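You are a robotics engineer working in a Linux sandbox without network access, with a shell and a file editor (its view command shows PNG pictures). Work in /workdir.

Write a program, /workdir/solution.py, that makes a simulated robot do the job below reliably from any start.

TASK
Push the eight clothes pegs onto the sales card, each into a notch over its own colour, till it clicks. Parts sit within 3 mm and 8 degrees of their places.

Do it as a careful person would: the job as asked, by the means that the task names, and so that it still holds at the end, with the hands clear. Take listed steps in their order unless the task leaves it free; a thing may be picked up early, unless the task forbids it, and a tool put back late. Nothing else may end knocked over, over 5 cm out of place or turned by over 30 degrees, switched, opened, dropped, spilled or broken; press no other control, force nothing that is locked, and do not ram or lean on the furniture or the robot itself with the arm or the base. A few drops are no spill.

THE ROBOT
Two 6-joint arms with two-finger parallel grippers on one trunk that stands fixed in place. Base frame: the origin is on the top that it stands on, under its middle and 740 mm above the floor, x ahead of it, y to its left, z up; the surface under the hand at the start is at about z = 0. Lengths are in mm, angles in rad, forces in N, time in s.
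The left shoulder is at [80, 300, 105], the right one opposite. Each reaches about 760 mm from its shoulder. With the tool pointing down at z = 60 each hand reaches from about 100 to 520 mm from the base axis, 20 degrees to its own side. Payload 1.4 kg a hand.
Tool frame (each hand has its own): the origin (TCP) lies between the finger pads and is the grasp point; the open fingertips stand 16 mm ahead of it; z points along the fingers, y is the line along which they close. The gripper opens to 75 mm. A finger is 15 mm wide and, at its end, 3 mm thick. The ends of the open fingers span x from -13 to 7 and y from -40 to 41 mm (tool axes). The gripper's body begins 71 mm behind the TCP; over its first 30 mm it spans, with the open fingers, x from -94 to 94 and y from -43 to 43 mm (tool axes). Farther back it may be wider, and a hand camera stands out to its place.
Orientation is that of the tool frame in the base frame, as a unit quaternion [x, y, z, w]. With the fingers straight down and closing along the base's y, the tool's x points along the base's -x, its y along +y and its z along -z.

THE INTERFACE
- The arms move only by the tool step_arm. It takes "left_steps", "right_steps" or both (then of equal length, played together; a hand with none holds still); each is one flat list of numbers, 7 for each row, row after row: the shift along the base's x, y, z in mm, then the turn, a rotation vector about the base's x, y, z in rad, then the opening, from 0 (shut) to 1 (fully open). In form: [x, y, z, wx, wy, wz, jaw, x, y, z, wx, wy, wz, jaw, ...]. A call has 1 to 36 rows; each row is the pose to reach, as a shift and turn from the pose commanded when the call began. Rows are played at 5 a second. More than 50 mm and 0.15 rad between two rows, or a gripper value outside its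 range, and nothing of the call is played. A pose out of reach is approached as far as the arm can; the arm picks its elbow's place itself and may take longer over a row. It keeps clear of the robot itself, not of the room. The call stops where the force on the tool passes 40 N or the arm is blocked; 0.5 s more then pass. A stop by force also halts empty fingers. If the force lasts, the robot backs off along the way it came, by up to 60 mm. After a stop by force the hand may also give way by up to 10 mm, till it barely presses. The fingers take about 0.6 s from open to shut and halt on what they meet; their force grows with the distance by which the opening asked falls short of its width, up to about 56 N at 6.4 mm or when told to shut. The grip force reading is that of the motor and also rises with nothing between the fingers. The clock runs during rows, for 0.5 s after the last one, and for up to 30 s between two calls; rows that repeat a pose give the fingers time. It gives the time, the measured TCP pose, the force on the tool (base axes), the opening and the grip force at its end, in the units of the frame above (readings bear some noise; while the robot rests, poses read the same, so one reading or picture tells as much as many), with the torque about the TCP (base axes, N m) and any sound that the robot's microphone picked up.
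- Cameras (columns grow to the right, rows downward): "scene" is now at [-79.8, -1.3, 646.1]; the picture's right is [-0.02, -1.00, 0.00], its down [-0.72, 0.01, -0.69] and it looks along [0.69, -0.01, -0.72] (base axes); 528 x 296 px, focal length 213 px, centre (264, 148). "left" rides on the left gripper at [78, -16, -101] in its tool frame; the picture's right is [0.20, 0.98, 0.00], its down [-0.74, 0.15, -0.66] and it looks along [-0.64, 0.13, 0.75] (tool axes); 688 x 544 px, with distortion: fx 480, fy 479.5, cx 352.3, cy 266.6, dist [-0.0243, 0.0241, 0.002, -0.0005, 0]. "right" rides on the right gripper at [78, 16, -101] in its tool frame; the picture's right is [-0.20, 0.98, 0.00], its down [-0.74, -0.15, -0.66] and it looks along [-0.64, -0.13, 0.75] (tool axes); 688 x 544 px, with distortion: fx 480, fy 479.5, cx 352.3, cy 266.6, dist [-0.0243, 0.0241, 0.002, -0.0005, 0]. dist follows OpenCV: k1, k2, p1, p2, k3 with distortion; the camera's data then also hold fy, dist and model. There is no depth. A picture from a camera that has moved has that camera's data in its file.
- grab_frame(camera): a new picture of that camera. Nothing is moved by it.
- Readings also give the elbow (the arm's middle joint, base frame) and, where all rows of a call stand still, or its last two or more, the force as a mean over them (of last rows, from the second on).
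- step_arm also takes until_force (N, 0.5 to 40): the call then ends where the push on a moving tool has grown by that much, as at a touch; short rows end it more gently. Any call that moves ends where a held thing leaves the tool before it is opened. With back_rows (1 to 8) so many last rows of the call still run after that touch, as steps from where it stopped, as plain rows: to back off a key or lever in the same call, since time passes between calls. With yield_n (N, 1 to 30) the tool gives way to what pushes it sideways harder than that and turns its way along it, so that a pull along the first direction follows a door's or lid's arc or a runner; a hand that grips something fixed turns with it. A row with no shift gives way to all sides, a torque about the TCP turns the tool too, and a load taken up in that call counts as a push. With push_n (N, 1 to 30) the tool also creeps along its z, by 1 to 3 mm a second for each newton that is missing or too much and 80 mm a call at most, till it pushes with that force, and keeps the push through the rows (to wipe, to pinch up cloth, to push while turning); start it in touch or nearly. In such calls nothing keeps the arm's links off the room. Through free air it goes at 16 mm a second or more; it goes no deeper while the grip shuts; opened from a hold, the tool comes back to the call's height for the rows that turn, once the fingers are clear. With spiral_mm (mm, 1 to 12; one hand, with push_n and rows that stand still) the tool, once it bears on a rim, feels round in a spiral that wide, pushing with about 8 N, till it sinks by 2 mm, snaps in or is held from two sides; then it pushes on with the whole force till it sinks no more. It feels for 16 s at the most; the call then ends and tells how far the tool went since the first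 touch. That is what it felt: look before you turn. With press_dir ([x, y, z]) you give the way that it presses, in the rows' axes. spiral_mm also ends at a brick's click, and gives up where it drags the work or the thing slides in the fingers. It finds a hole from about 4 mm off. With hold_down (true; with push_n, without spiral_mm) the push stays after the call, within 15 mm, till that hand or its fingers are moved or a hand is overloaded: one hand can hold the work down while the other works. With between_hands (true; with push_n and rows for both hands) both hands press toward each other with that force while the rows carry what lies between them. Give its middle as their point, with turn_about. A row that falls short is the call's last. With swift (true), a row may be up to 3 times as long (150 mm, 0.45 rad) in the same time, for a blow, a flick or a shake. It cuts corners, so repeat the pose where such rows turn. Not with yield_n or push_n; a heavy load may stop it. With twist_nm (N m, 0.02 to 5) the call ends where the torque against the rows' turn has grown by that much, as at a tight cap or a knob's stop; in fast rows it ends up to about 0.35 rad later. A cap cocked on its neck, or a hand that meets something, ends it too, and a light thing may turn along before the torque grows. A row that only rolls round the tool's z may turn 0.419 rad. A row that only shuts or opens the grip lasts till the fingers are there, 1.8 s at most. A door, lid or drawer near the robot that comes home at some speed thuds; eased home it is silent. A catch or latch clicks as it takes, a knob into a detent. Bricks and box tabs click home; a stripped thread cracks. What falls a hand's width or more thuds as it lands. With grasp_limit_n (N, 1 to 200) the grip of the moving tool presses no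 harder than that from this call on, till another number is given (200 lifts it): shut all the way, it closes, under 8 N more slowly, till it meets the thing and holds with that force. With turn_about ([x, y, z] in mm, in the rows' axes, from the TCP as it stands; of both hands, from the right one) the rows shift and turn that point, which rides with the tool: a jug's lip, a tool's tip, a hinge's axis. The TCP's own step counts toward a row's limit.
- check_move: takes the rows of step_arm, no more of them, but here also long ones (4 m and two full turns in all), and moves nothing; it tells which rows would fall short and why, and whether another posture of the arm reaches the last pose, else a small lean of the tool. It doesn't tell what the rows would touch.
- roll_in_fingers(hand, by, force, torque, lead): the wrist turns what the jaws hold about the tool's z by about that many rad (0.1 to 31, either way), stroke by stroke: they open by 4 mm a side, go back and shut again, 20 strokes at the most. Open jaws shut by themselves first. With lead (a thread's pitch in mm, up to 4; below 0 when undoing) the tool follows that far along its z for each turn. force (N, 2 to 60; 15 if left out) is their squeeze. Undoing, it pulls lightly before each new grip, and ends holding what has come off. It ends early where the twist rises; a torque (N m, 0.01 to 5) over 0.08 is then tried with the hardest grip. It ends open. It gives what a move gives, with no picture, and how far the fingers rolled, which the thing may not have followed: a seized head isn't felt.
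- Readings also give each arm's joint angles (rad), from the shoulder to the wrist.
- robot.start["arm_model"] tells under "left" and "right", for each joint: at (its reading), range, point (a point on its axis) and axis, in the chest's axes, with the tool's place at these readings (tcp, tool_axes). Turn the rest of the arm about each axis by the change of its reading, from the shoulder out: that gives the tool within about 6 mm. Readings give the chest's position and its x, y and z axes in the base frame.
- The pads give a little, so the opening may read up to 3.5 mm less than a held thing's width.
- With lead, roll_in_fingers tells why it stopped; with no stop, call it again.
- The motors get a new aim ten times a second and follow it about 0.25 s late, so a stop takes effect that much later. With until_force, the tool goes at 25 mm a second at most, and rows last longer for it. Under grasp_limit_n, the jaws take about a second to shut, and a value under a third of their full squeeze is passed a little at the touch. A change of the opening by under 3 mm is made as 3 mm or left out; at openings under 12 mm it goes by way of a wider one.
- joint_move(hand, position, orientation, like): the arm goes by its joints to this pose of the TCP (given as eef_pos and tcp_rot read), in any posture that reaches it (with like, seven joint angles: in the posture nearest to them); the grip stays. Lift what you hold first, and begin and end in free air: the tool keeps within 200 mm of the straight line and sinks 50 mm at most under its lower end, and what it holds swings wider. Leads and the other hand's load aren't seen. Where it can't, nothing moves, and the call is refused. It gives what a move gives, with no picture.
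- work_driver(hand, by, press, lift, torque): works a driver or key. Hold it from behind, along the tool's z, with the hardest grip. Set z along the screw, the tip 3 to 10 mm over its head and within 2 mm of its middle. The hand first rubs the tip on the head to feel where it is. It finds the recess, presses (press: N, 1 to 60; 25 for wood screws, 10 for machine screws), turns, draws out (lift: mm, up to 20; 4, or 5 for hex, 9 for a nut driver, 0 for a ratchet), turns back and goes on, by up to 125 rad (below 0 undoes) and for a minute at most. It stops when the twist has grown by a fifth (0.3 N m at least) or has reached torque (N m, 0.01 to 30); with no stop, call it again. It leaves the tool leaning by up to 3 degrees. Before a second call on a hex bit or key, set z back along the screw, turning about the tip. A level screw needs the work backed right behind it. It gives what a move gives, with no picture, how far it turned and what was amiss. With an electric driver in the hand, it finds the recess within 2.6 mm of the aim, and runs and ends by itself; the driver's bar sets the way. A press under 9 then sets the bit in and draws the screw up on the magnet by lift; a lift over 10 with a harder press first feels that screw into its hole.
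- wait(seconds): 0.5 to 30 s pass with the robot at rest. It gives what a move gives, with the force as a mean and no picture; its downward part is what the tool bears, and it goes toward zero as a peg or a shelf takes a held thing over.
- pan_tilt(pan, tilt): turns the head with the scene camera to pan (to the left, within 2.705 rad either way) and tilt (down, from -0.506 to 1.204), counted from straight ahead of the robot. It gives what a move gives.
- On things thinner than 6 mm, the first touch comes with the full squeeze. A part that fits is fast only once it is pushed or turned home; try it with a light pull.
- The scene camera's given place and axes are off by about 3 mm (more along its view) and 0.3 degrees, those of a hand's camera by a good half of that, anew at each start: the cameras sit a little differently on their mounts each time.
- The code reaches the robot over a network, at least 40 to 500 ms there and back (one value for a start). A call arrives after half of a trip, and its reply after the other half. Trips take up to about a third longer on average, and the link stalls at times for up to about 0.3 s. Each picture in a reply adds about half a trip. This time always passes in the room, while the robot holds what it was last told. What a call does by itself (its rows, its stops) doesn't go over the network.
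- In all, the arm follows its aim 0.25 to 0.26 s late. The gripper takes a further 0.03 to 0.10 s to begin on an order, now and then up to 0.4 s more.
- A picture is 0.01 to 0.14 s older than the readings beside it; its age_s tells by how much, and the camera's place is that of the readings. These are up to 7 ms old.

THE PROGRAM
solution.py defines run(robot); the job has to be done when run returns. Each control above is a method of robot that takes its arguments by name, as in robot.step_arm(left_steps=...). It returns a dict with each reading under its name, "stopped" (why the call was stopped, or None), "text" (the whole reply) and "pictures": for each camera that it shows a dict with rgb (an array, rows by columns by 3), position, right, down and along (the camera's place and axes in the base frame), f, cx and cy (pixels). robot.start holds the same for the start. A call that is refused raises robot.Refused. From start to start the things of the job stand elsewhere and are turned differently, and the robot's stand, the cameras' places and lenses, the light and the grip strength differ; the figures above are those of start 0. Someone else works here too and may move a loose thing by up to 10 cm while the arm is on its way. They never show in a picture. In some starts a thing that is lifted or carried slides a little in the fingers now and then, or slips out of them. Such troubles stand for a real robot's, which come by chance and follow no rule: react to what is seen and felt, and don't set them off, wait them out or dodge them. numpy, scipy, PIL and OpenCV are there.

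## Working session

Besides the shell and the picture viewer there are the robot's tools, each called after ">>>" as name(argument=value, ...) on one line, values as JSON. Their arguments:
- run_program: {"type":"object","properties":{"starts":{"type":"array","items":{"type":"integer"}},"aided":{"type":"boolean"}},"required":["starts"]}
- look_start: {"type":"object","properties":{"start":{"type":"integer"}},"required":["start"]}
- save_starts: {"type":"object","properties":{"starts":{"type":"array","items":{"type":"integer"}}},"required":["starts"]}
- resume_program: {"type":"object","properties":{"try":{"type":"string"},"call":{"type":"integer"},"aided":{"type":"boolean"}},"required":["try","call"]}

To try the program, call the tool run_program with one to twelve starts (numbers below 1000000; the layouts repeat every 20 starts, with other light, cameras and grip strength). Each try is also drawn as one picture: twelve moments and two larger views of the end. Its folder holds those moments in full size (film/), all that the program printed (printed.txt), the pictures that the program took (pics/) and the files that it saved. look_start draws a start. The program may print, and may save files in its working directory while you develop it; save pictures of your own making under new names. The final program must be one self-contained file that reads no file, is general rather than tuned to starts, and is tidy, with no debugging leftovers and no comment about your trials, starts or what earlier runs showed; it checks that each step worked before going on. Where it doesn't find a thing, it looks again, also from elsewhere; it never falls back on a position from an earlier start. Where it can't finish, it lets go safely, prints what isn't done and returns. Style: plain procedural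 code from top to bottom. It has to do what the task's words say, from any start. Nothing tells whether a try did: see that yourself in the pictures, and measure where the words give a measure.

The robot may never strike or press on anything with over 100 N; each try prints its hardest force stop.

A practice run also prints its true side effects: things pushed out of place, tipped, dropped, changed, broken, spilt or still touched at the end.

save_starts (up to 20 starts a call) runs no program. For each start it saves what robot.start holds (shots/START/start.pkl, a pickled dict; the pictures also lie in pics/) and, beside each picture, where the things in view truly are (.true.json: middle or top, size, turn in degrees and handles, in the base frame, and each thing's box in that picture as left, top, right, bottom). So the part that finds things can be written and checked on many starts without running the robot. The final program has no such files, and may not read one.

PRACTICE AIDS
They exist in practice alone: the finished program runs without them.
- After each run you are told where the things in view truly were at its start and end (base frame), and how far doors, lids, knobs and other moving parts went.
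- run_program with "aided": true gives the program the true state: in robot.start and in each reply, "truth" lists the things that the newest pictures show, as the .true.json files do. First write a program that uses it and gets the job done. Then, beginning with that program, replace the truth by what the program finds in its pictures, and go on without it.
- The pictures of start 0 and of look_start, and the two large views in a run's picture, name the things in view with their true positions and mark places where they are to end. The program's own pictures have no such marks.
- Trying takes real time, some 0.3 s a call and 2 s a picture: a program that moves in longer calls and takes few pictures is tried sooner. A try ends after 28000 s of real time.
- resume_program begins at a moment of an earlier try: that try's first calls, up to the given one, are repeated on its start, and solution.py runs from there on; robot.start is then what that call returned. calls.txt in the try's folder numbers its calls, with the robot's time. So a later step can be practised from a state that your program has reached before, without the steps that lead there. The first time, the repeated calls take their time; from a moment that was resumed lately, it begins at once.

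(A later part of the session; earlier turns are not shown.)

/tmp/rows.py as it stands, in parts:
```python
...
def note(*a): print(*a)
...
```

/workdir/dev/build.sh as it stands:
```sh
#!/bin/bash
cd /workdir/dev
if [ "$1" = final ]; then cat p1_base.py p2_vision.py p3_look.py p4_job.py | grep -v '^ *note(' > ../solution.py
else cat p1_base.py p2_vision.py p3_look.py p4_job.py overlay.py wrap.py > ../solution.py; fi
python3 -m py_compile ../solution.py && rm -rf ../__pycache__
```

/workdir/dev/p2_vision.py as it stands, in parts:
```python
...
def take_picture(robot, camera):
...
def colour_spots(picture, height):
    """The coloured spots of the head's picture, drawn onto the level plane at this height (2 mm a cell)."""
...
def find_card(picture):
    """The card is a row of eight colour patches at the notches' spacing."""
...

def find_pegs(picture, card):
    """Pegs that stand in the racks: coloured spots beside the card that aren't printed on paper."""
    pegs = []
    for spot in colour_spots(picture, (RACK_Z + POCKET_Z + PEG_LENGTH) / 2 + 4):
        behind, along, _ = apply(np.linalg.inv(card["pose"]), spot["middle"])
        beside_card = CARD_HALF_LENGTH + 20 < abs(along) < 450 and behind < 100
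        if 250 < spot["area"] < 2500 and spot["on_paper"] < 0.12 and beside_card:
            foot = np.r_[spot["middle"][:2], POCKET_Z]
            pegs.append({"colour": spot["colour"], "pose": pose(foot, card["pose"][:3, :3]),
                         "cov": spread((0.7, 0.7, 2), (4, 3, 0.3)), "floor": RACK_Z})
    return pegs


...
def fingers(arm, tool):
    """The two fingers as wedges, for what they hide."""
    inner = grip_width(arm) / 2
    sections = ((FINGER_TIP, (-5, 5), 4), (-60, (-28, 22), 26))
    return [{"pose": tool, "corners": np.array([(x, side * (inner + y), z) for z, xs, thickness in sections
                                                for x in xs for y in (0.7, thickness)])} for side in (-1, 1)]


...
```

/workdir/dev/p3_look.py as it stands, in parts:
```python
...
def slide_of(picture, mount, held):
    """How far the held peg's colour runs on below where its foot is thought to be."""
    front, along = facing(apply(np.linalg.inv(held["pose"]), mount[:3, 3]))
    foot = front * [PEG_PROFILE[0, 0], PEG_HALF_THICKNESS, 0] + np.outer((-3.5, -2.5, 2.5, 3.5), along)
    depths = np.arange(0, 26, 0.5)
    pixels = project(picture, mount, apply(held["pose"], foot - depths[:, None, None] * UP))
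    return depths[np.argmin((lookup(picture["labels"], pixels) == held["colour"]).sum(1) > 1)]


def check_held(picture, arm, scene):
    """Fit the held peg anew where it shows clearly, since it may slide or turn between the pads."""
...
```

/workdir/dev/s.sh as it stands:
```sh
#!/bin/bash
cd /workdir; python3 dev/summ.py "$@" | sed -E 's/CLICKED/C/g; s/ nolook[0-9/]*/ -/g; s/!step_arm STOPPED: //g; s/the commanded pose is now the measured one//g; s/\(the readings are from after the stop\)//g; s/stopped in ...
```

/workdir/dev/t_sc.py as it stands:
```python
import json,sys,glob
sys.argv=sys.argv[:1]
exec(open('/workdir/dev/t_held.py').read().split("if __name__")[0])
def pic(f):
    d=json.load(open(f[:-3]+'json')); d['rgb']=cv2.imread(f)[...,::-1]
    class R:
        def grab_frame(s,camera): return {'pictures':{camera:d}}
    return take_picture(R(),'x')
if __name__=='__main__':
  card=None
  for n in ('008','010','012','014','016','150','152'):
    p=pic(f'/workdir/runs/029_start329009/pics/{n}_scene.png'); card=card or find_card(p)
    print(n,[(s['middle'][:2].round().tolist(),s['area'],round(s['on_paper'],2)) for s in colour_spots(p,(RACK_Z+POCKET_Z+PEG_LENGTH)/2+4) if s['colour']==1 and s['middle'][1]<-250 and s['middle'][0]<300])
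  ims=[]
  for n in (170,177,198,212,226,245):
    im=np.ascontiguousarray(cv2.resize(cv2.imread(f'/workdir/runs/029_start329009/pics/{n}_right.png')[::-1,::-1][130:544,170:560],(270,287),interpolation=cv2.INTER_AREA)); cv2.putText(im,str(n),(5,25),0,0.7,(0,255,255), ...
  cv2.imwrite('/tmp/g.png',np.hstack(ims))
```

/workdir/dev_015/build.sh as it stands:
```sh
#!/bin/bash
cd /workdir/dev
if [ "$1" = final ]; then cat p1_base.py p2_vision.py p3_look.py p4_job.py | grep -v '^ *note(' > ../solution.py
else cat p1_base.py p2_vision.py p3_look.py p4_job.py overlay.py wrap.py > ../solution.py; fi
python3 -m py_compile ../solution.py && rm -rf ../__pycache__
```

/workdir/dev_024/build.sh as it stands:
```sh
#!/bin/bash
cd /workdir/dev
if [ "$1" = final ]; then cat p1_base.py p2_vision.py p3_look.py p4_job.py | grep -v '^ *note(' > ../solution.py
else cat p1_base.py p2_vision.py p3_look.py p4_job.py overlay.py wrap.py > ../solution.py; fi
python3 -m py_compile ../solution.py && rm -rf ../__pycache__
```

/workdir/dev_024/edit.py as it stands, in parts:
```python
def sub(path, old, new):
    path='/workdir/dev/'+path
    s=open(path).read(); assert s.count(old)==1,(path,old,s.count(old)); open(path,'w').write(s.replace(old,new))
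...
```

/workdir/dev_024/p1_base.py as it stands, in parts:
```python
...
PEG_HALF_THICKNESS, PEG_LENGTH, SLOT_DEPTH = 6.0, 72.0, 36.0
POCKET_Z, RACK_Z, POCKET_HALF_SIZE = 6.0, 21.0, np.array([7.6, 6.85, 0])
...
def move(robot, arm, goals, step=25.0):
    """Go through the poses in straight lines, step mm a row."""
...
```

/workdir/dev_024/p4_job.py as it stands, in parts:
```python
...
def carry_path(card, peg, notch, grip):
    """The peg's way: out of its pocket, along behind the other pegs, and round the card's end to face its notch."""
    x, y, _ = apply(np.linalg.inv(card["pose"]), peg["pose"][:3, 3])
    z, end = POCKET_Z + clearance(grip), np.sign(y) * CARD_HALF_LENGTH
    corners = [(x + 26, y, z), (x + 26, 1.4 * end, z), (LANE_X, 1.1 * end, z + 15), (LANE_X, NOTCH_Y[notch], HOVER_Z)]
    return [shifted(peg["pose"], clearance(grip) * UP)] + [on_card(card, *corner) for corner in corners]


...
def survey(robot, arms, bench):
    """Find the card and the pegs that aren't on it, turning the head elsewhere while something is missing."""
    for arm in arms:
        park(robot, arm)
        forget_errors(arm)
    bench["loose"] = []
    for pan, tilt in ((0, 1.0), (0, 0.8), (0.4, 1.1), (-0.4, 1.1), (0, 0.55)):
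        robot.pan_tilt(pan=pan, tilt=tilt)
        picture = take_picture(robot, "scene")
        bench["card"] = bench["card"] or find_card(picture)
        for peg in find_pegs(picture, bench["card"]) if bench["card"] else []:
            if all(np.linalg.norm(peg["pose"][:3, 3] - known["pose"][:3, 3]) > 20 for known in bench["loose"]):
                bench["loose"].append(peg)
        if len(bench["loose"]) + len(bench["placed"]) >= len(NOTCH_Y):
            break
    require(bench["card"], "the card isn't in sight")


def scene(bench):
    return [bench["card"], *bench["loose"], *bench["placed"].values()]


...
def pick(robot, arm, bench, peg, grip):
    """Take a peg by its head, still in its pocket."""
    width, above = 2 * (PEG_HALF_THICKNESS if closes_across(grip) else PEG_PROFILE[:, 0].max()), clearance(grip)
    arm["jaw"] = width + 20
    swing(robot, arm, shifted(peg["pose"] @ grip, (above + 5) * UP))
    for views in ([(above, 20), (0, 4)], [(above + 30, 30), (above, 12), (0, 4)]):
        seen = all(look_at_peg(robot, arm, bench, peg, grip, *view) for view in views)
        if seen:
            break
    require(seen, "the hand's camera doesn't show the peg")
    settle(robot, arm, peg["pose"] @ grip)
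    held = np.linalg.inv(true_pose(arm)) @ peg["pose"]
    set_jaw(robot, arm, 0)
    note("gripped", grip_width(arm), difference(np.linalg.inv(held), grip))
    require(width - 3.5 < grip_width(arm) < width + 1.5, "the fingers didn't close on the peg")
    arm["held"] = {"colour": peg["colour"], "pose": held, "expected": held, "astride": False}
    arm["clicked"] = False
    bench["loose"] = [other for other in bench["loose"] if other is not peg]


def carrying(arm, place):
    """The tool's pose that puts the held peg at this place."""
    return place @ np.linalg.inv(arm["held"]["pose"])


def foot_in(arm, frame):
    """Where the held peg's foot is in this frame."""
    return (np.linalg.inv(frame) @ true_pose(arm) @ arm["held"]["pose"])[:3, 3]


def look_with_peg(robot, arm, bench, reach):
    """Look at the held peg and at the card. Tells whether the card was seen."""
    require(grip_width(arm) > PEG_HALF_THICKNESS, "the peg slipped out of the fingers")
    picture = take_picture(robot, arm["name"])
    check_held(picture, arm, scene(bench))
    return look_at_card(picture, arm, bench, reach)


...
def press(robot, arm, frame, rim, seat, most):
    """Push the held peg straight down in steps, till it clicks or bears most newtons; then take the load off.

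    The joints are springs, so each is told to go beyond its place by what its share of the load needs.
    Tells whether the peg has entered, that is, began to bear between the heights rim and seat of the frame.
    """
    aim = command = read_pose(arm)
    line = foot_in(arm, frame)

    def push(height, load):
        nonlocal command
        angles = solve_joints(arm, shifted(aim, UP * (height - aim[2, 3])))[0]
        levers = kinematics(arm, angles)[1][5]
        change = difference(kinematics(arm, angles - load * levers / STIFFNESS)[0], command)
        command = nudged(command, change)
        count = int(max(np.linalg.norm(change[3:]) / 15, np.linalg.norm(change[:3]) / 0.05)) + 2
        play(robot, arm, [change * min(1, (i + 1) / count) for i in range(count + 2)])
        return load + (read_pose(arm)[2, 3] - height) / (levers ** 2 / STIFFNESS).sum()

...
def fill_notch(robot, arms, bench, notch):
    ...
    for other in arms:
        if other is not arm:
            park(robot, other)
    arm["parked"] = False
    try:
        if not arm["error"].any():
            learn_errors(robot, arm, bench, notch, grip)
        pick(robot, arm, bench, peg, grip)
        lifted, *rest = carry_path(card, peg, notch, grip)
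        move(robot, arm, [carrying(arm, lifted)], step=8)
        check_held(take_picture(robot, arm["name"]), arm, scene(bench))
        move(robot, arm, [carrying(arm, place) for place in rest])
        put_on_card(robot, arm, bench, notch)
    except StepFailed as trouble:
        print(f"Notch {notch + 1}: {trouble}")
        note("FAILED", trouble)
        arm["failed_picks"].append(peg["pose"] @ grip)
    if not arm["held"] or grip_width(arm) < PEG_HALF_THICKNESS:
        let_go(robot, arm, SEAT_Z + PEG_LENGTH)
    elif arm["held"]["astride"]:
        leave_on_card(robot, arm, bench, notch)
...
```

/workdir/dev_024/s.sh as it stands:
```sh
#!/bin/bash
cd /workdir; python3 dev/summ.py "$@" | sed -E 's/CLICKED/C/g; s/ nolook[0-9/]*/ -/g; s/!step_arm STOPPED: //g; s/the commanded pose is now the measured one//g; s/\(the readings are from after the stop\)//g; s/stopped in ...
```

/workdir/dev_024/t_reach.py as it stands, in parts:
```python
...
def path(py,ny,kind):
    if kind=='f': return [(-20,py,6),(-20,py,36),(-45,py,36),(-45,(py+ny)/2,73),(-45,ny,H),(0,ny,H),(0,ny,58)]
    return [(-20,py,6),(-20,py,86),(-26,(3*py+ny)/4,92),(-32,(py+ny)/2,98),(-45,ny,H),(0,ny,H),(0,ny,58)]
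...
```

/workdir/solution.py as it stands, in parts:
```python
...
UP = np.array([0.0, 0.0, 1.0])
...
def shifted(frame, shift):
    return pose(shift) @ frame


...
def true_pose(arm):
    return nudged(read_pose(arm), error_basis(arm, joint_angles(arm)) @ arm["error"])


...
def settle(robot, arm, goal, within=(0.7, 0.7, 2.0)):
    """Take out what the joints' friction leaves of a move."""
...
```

View /tmp/g.png

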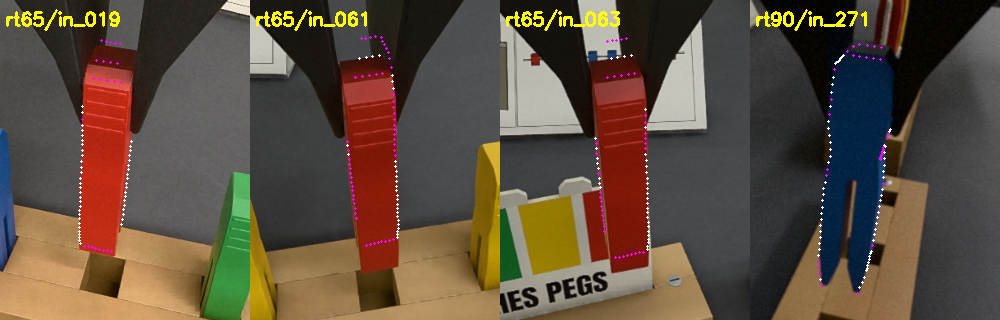

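```bash
cd /workdir; grep -h "unload" runs/02[34]*/notes.txt | sed -E 's/.*\[([^]]*)\]$/\1/' | awk 'NF{print int($1/2)*2}' | sort -n | uniq -c | tr -s ' \n' ' '; cd dev; cat > /tmp/e3.py <<'EOF'
import sys; sys.path.insert(0,'/workdir/dev')
from edit import *
sub('p4_job.py','"expected": held, "astride": False}','"expected": held, "slid": 0.0, "astride": False}')
sub('p4_job.py','''    line = foot_in(arm, frame)

''','''    line = foot_in(arm, frame)
    seat -= arm["held"]["slid"]             # a peg that has slid down in the fingers may slide back

''')
sub('p4_job.py','''        lifted, *rest = carry_path(card, peg, notch, grip)
        move(robot, arm, [carrying(arm, lifted)], step=8)
        check_held(take_picture(robot, arm["name"]), arm, scene(bench))
        move(robot, arm, [carrying(arm, place) for place in rest])
''','''        carry(robot, arm, bench, carry_path(card, peg, notch, grip))
''')
sub('p4_job.py','''def look_with_peg(''','''def carry(robot, arm, bench, way):
    """Lift the held peg and take it along its way, looking on the way at how it sits in the fingers."""
    for places, step in ((way[:1], 8), (way[1:-1], 25)):
        move(robot, arm, [carrying(arm, place) for place in places], step)
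        check_held(take_picture(robot, arm["name"]), arm, scene(bench))
    move(robot, arm, [carrying(arm, way[-1])])


def look_with_peg(''')
sub('p3_look.py','depths = np.arange(0, 26, 0.5)','depths = np.arange(0, 30, 0.5)')
sub('p2_vision.py','''def find_pegs(picture, card):
    """Pegs that stand in the racks: coloured spots beside the card that aren't printed on paper."""
    pegs = []
    for spot in colour_spots(picture, (RACK_Z + POCKET_Z + PEG_LENGTH) / 2 + 4):
''','''def find_pegs(picture, card, least_area):
    """Pegs that stand in the racks, largest first: coloured spots beside the card that aren't printed on paper."""
    pegs = []
    for spot in sorted(colour_spots(picture, (RACK_Z + POCKET_Z + PEG_LENGTH) / 2 + 4), key=lambda s: -s["area"]):
''')
sub('p2_vision.py','if 250 < spot["area"] < 2500','if least_area < spot["area"] < 2500')
sub('p4_job.py','''    for pan, tilt in ((0, 1.0), (0, 0.8), (0.4, 1.1), (-0.4, 1.1), (0, 0.55)):''','''    for pan, tilt, least_area in ((0, 1.0, 250), (0, 0.8, 200), (0.4, 1.1, 150), (-0.4, 1.1, 120), (0, 0.55, 100)):''')
sub('p4_job.py','find_pegs(picture, bench["card"]) if','find_pegs(picture, bench["card"], least_area) if')
sub('p4_job.py','known["pose"][:3, 3]) > 20 for','known["pose"][:3, 3]) > 28 for')
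EOF
python3 /tmp/e3.py; ./build.sh; cat inject.py; cat > t_surv.py <<'EOF'
import glob
__name__='x'
exec(open('/workdir/dev/t_sc.py').read())
import collections
H=collections.Counter(); worst=[]
for d in sorted(glob.glob('/workdir/runs/02[23489]_*')):
    f=[x for x in sorted(glob.glob(d+'/pics/*scene.png')) if '000_' not in x][0]
    p=pic(f); card=find_card(p); n=[]
    for least in (250,200,150,120,100):
        ks=[]
        for g in find_pegs(p,card,least):
            if all(np.linalg.norm(g['pose'][:3,3]-k['pose'][:3,3])>28 for k in ks): ks.append(g)
        n.append(len(ks))
    H[tuple(n)]+=1
print(H)
EOF
python3 t_surv.py
```

```text
 1 60 1 62 1 64 6 66 1 68 2 70 3 72 34 74 61 76 18 78 22 80 35 82 6 84 1 88 _line_up = line_up
INJ = {"seen": set()}
def line_up(robot, arm, bench, x, y):
    _line_up(robot, arm, bench, x, y)
    if y not in INJ["seen"] and len(INJ["seen"]) < 5:
        INJ["seen"].add(y)
        raise StepFailed("injected at hover")
Counter({(8, 8, 8, 8, 8): 54, (7, 7, 8, 8, 8): 2, (7, 7, 7, 7, 8): 1, (7, 7, 7, 7, 7): 1})
```

```bash
cd /workdir/dev; cat > inject_slide.py <<'EOF'
_set_jaw = set_jaw
SL = np.random.default_rng()
def set_jaw(robot, arm, opening):
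    if opening == 0:
        s = SL.uniform(7, 19)
        goal = shifted(true_pose(arm), s * UP)
        move(robot, arm, [goal], step=5); settle(robot, arm, goal, within=(0.7, 0.7, 1))
        note("* inject", round(s, 1))
    _set_jaw(robot, arm, opening)
EOF
./build.sh; cat inject_slide.py >> ../solution.py
```

```text
(no output)
```

>>> run_program(starts=[329009,65,82,70])

```text
start 329009: the program ran to its end; ended at 529 s after 372 calls; force stops 0; side effects: none; picture: runs/033_start329009/film.png
truly, at the start (base frame, mm): clothes peg middle [190.0, 134.0, 42.0], turned -90.0 degrees; clothes peg middle [190.0, -292.0, 42.0], turned -90.0 degrees; clothes peg middle [190.0, 218.0, 42.0], turned -90.0 degrees; clothes peg middle [190.0, 176.0, 42.0], turned -90.0 degrees; clothes peg middle [190.0, 92.0, 42.0], turned -90.0 degrees; clothes peg middle [190.0, -376.0, 42.0], turned -90.0 degrees; clothes peg middle [190.0, -334.0, 42.0], turned -90.0 degrees; leaflet middle [492.0, 7.0, 133.0], turned -78.0 degrees; sales card carton middle [580.0, -620.0, 70.0], turned -93.0 degrees; sales card middle [210.0, -100.0, 55.0], turned -90.0 degrees
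truly, at the end (base frame, mm): clothes peg middle [212.0, -196.0, 97.0], turned -90.0 degrees; clothes peg middle [212.0, -33.0, 97.0], turned -90.0 degrees; clothes peg middle [212.0, -60.0, 97.0], turned -90.0 degrees; clothes peg middle [212.0, -88.0, 97.0], turned -88.0 degrees; clothes peg middle [213.0, -114.0, 97.0], turned -91.0 degrees; clothes peg middle [212.0, -142.0, 97.0], turned -90.0 degrees; clothes peg middle [212.0, -168.0, 97.0], turned -90.0 degrees; clothes peg middle [212.0, -5.0, 97.0], turned -90.0 degrees; sales card carton middle [580.0, -620.0, 70.0], turned -93.0 degrees
All eight pegs have clicked home.

start 65: the program ran to its end; ended at 547 s after 367 calls; force stops 0; side effects: none; picture: runs/033_start65/film.png
truly, at the start (base frame, mm): clothes peg middle [290.0, 234.0, 42.0], turned -90.0 degrees; clothes peg middle [290.0, -192.0, 42.0], turned -90.0 degrees; clothes peg middle [290.0, 318.0, 42.0], turned -90.0 degrees; clothes peg middle [290.0, -318.0, 42.0], turned -90.0 degrees; clothes peg middle [290.0, 276.0, 42.0], turned -90.0 degrees; clothes peg middle [290.0, 192.0, 42.0], turned -90.0 degrees; clothes peg middle [290.0, -276.0, 42.0], turned -90.0 degrees; clothes peg middle [290.0, -234.0, 42.0], turned -90.0 degrees; sales card middle [310.0, 0.0, 55.0], turned -90.0 degrees; leaflet middle [606.0, -20.0, 133.0], turned -105.0 degrees; sales card carton middle [680.0, -520.0, 70.0], turned -93.0 degrees
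truly, at the end (base frame, mm): clothes peg middle [310.0, 96.0, 97.0], turned -90.0 degrees; clothes peg middle [310.0, 68.0, 97.0], turned -90.0 degrees; clothes peg middle [310.0, 42.0, 97.0], turned -91.0 degrees; clothes peg middle [310.0, -13.0, 97.0], turned -88.0 degrees; clothes peg middle [310.0, 15.0, 97.0], turned -92.0 degrees; clothes peg middle [310.0, -40.0, 97.0], turned -92.0 degrees; clothes peg middle [310.0, -68.0, 97.0], turned -89.0 degrees; clothes peg middle [310.0, -94.0, 98.0], turned -90.0 degrees
All eight pegs have clicked home.

start 82: the program ran to its end; ended at 457 s after 330 calls; force stops 0; side effects: none; picture: runs/033_start82/film.png
truly, at the start (base frame, mm): clothes peg middle [190.0, 134.0, 42.0], turned -90.0 degrees; clothes peg middle [190.0, -292.0, 42.0], turned -90.0 degrees; clothes peg middle [190.0, 218.0, 42.0], turned -90.0 degrees; clothes peg middle [190.0, 176.0, 42.0], turned -90.0 degrees; clothes peg middle [190.0, 92.0, 42.0], turned -90.0 degrees; clothes peg middle [190.0, -376.0, 42.0], turned -90.0 degrees; clothes peg middle [190.0, -334.0, 42.0], turned -90.0 degrees; leaflet middle [403.0, -240.0, 133.0], turned -81.0 degrees; sales card middle [210.0, -100.0, 55.0], turned -90.0 degrees; sales card carton middle [580.0, -620.0, 70.0], turned -93.0 degrees
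truly, at the end (base frame, mm): clothes peg middle [210.0, -195.0, 97.0], turned -89.0 degrees; clothes peg middle [210.0, -168.0, 97.0], turned -91.0 degrees; clothes peg middle [210.0, -60.0, 97.0], turned -90.0 degrees; clothes peg middle [210.0, -114.0, 97.0], turned -88.0 degrees; clothes peg middle [210.0, -87.0, 97.0], turned -90.0 degrees; clothes peg middle [210.0, -141.0, 97.0], turned -89.0 degrees; clothes peg middle [210.0, -33.0, 97.0], turned -90.0 degrees; clothes peg middle [210.0, -5.0, 97.0], turned -91.0 degrees; leaflet middle [403.0, -240.0, 133.0], turned -81.0 degrees; sales card carton middle [580.0, -620.0, 70.0], turned -93.0 degrees
All eight pegs have clicked home.

start 70: the program ran to its end; ended at 485 s after 374 calls; force stops 0; side effects: none; picture: runs/033_start70/film.png
truly, at the start (base frame, mm): clothes peg middle [290.0, 84.0, 42.0], turned -90.0 degrees; clothes peg middle [290.0, -342.0, 42.0], turned -90.0 degrees; clothes peg middle [290.0, 168.0, 42.0], turned -90.0 degrees; clothes peg middle [290.0, 126.0, 42.0], turned -90.0 degrees; clothes peg middle [290.0, 42.0, 42.0], turned -90.0 degrees; clothes peg middle [290.0, -384.0, 42.0], turned -90.0 degrees; sales card middle [310.0, -150.0, 55.0], turned -90.0 degrees; leaflet middle [588.0, -141.0, 133.0], turned -82.0 degrees
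truly, at the end (base frame, mm): clothes peg middle [308.0, -55.0, 97.0], turned -90.0 degrees; clothes peg middle [308.0, -82.0, 97.0], turned -89.0 degrees; clothes peg middle [308.0, -109.0, 97.0], turned -90.0 degrees; clothes peg middle [308.0, -163.0, 97.0], turned -88.0 degrees; clothes peg middle [308.0, -135.0, 97.0], turned -90.0 degrees; clothes peg middle [308.0, -190.0, 97.0], turned -89.0 degrees; clothes peg middle [308.0, -217.0, 97.0], turned -90.0 degrees; clothes peg middle [308.0, -244.0, 97.0], turned -90.0 degrees; sales card middle [309.0, -150.0, 55.0], turned -90.0 degrees
All eight pegs have clicked home.
```

```bash
cd /workdir; W=230 dev/s.sh runs/033_start*; dev/build.sh final
```

```text
## runs/033_start329009
[8] 0r B10 * inject 18.2 * slid 14.0  x=1 C n13 L14.5/13.32 (0.7,96.1,62.1) s34/35
[50] 7r A30 * inject 7.5 * slid 6.5 -  x=1 C n17 L21.9/27.8 (1.7,-94.4,60.5) s32/39
[100] 1r B14 * inject 9.7 * slid 9.0  x=1 C n14 L15.6/17.73 (0.6,66.7,63.5) s41/41
[139] 6r A10 shoulder * inject 16.3 * slid 13.5 clamp  x=1 MISSED n4 L6.5/6.85 (3.5,-65.3,98.7) clamp  x=3.5 MISSED n4 L7.4/9.59 (5.6,-65.1,97.8) clamp  x=-1.5 C n14 L18.0/16.79 (0.2,-66.4,63.7) s38/39
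[204] 2l B18 * inject 13.6 * slid 12.5 -  x=1 C n13 L19.5/18.18 (1.5,38.2,59.7) s27/33
[244] 5r A26 * inject 7.2 * slid 7.5  x=1 C n14 L13.2/16.06 (0.,-40.2,59.6) s30/44
[287] 3r A14 * inject 12.7 * slid 14.0  x=1 C n17 L19.9/19.22 (0.4,13.1,60.6) s37/49
[329] 4l B22 * inject 12.8 * slid 13.0 -  x=1 C n16 L23.5/23.32 (0.5,-15.2,59.9) - s31/33
## runs/033_start65
[6] 0l A18 * inject 7.8 * slid 7.5  x=1 C n11 L13.5/13.61 (-1.8,95.8,61.) s40/41
[44] 7r A18 * inject 13.2 * slid 16.5  x=1 C n11 L10.8/10.11 (0.8,-96.4,61.) s40/41
[83] 1r B26 * inject 10.3 * slid 10.0 -  x=1 C n12 L13.1/11.35 (0.3,66.9,61.5) s41/41
[122] 6r A18 * inject 9.1 * slid 11.5  x=1 C n11 L11.6/12.85 (-0.1,-67.7,62.6) s41/41
[158] 2l A18 * inject 9.1 * slid 10.5  x=1 C n13 L17.5/17.83 (-1.7,41.8,59.8) s33/40
[198] 5l A26 * inject 14.9 * slid 15.5  x=1 STUCK n20 L26.5/27.31 (0.4,-39.6,64.2) * slide -0.1956479719434583 C n14 L22.6/25.82 (7.1,-41.,59.) s37/39
[265] 3l A18 * inject 16.5 * slid 14.0  x=1 C n14 L18.6/18.13 (-0.8,14.8,60.9) s35/41
[310] 4r A22 * inject 18.9 * slid 19.0  x=1 STUCK n16 L27.2/26.79 (5.3,-12.8,65.1) * slide 0.579997732409236 C n12 L27.3/27.48 (6.4,-14.,59.6) s38/39
## runs/033_start70
[6] 0l A30 * inject 14.1 * slid 15.5 -  x=1 C n12 L14.7/17.25 (-0.,93.9,61.1) s37/40
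[48] 7r A18 * inject 9.1 * slid 10.0  x=1 C n14 L12.6/12.01 (1.3,-93.5,61.1) s36/41
[90] 1r A18 * inject 12.0 * slid 15.0  x=1 C n13 L16.5/17.05 (1.,66.6,60.2) s39/41
[135] 6r A18 * inject 16.5 * slid 17.0  x=1 C n16 L18.5/17.88 (1.,-67.5,62.4) s39/39
[175] 2l B34 * inject 7.8 -  x=1 C n15 L16.3/16.5 (-0.9,40.1,61.5) s28/32
[214] 5r A18 * inject 17.0 * slid 14.0  x=1 C n14 L13.4/13.97 (0.9,-40.2,61.) s34/39
[260] 3r A34 - * inject 7.7 * slid 11.5 -  x=1 MISSED n5 L7.2/7.63 (0.9,14.2,92.6) -  x=3.5 C n14 L18.2/20.14 (4.8,16.2,55.5) s37/39
[320] 4r A18 * inject 15.0 * slid 13.5  x=1 MISSED n5 L5.4/6.13 (1.9,-13.2,94.2)  x=3.5 C n15 L16.0/15.81 (-0.6,-13.9,57.8) s36/37
## runs/033_start82
[6] 0r B10 * inject 14.2 * slid 13.0 -  x=1 C n15 L19.4/18.72 (-1.5,94.5,65.9) s36/36
[48] 7r A26 * inject 18.1 * slid 21.5 -  x=1 C n16 L18.5/19.37 (1.8,-94.,60.1) s35/41
[88] 1r B6 * inject 15.1 * slid 14.0 -  x=1 C n15 L17.4/17.44 (1.,66.8,62.4) s34/35
[127] 6r B14 * inject 16.8 * slid 15.5 clamp -  x=1 C n14 L16.9/17.36 (-0.8,-67.6,63.) s34/35
[165] 2l B18 * inject 11.6 * slid 9.0 -  x=1 C n11 L13.0/15.12 (0.,41.2,59.8) s31/33
[207] 5l B30 * inject 14.4 * slid 14.5 - - -  x=1 C n14 L13.6/13.6 (0.7,-39.9,60.2) s36/40
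[251] 3l B18 * inject 10.3 * slid 7.0 -  x=1 C n11 L12.8/15.51 (0.,14.5,61.1) s28/30
[287] 4r A14 * inject 17.7 * slid 16.5  x=1 C n15 L16.2/15.79 (0.2,-12.9,60.3) s32/37
```

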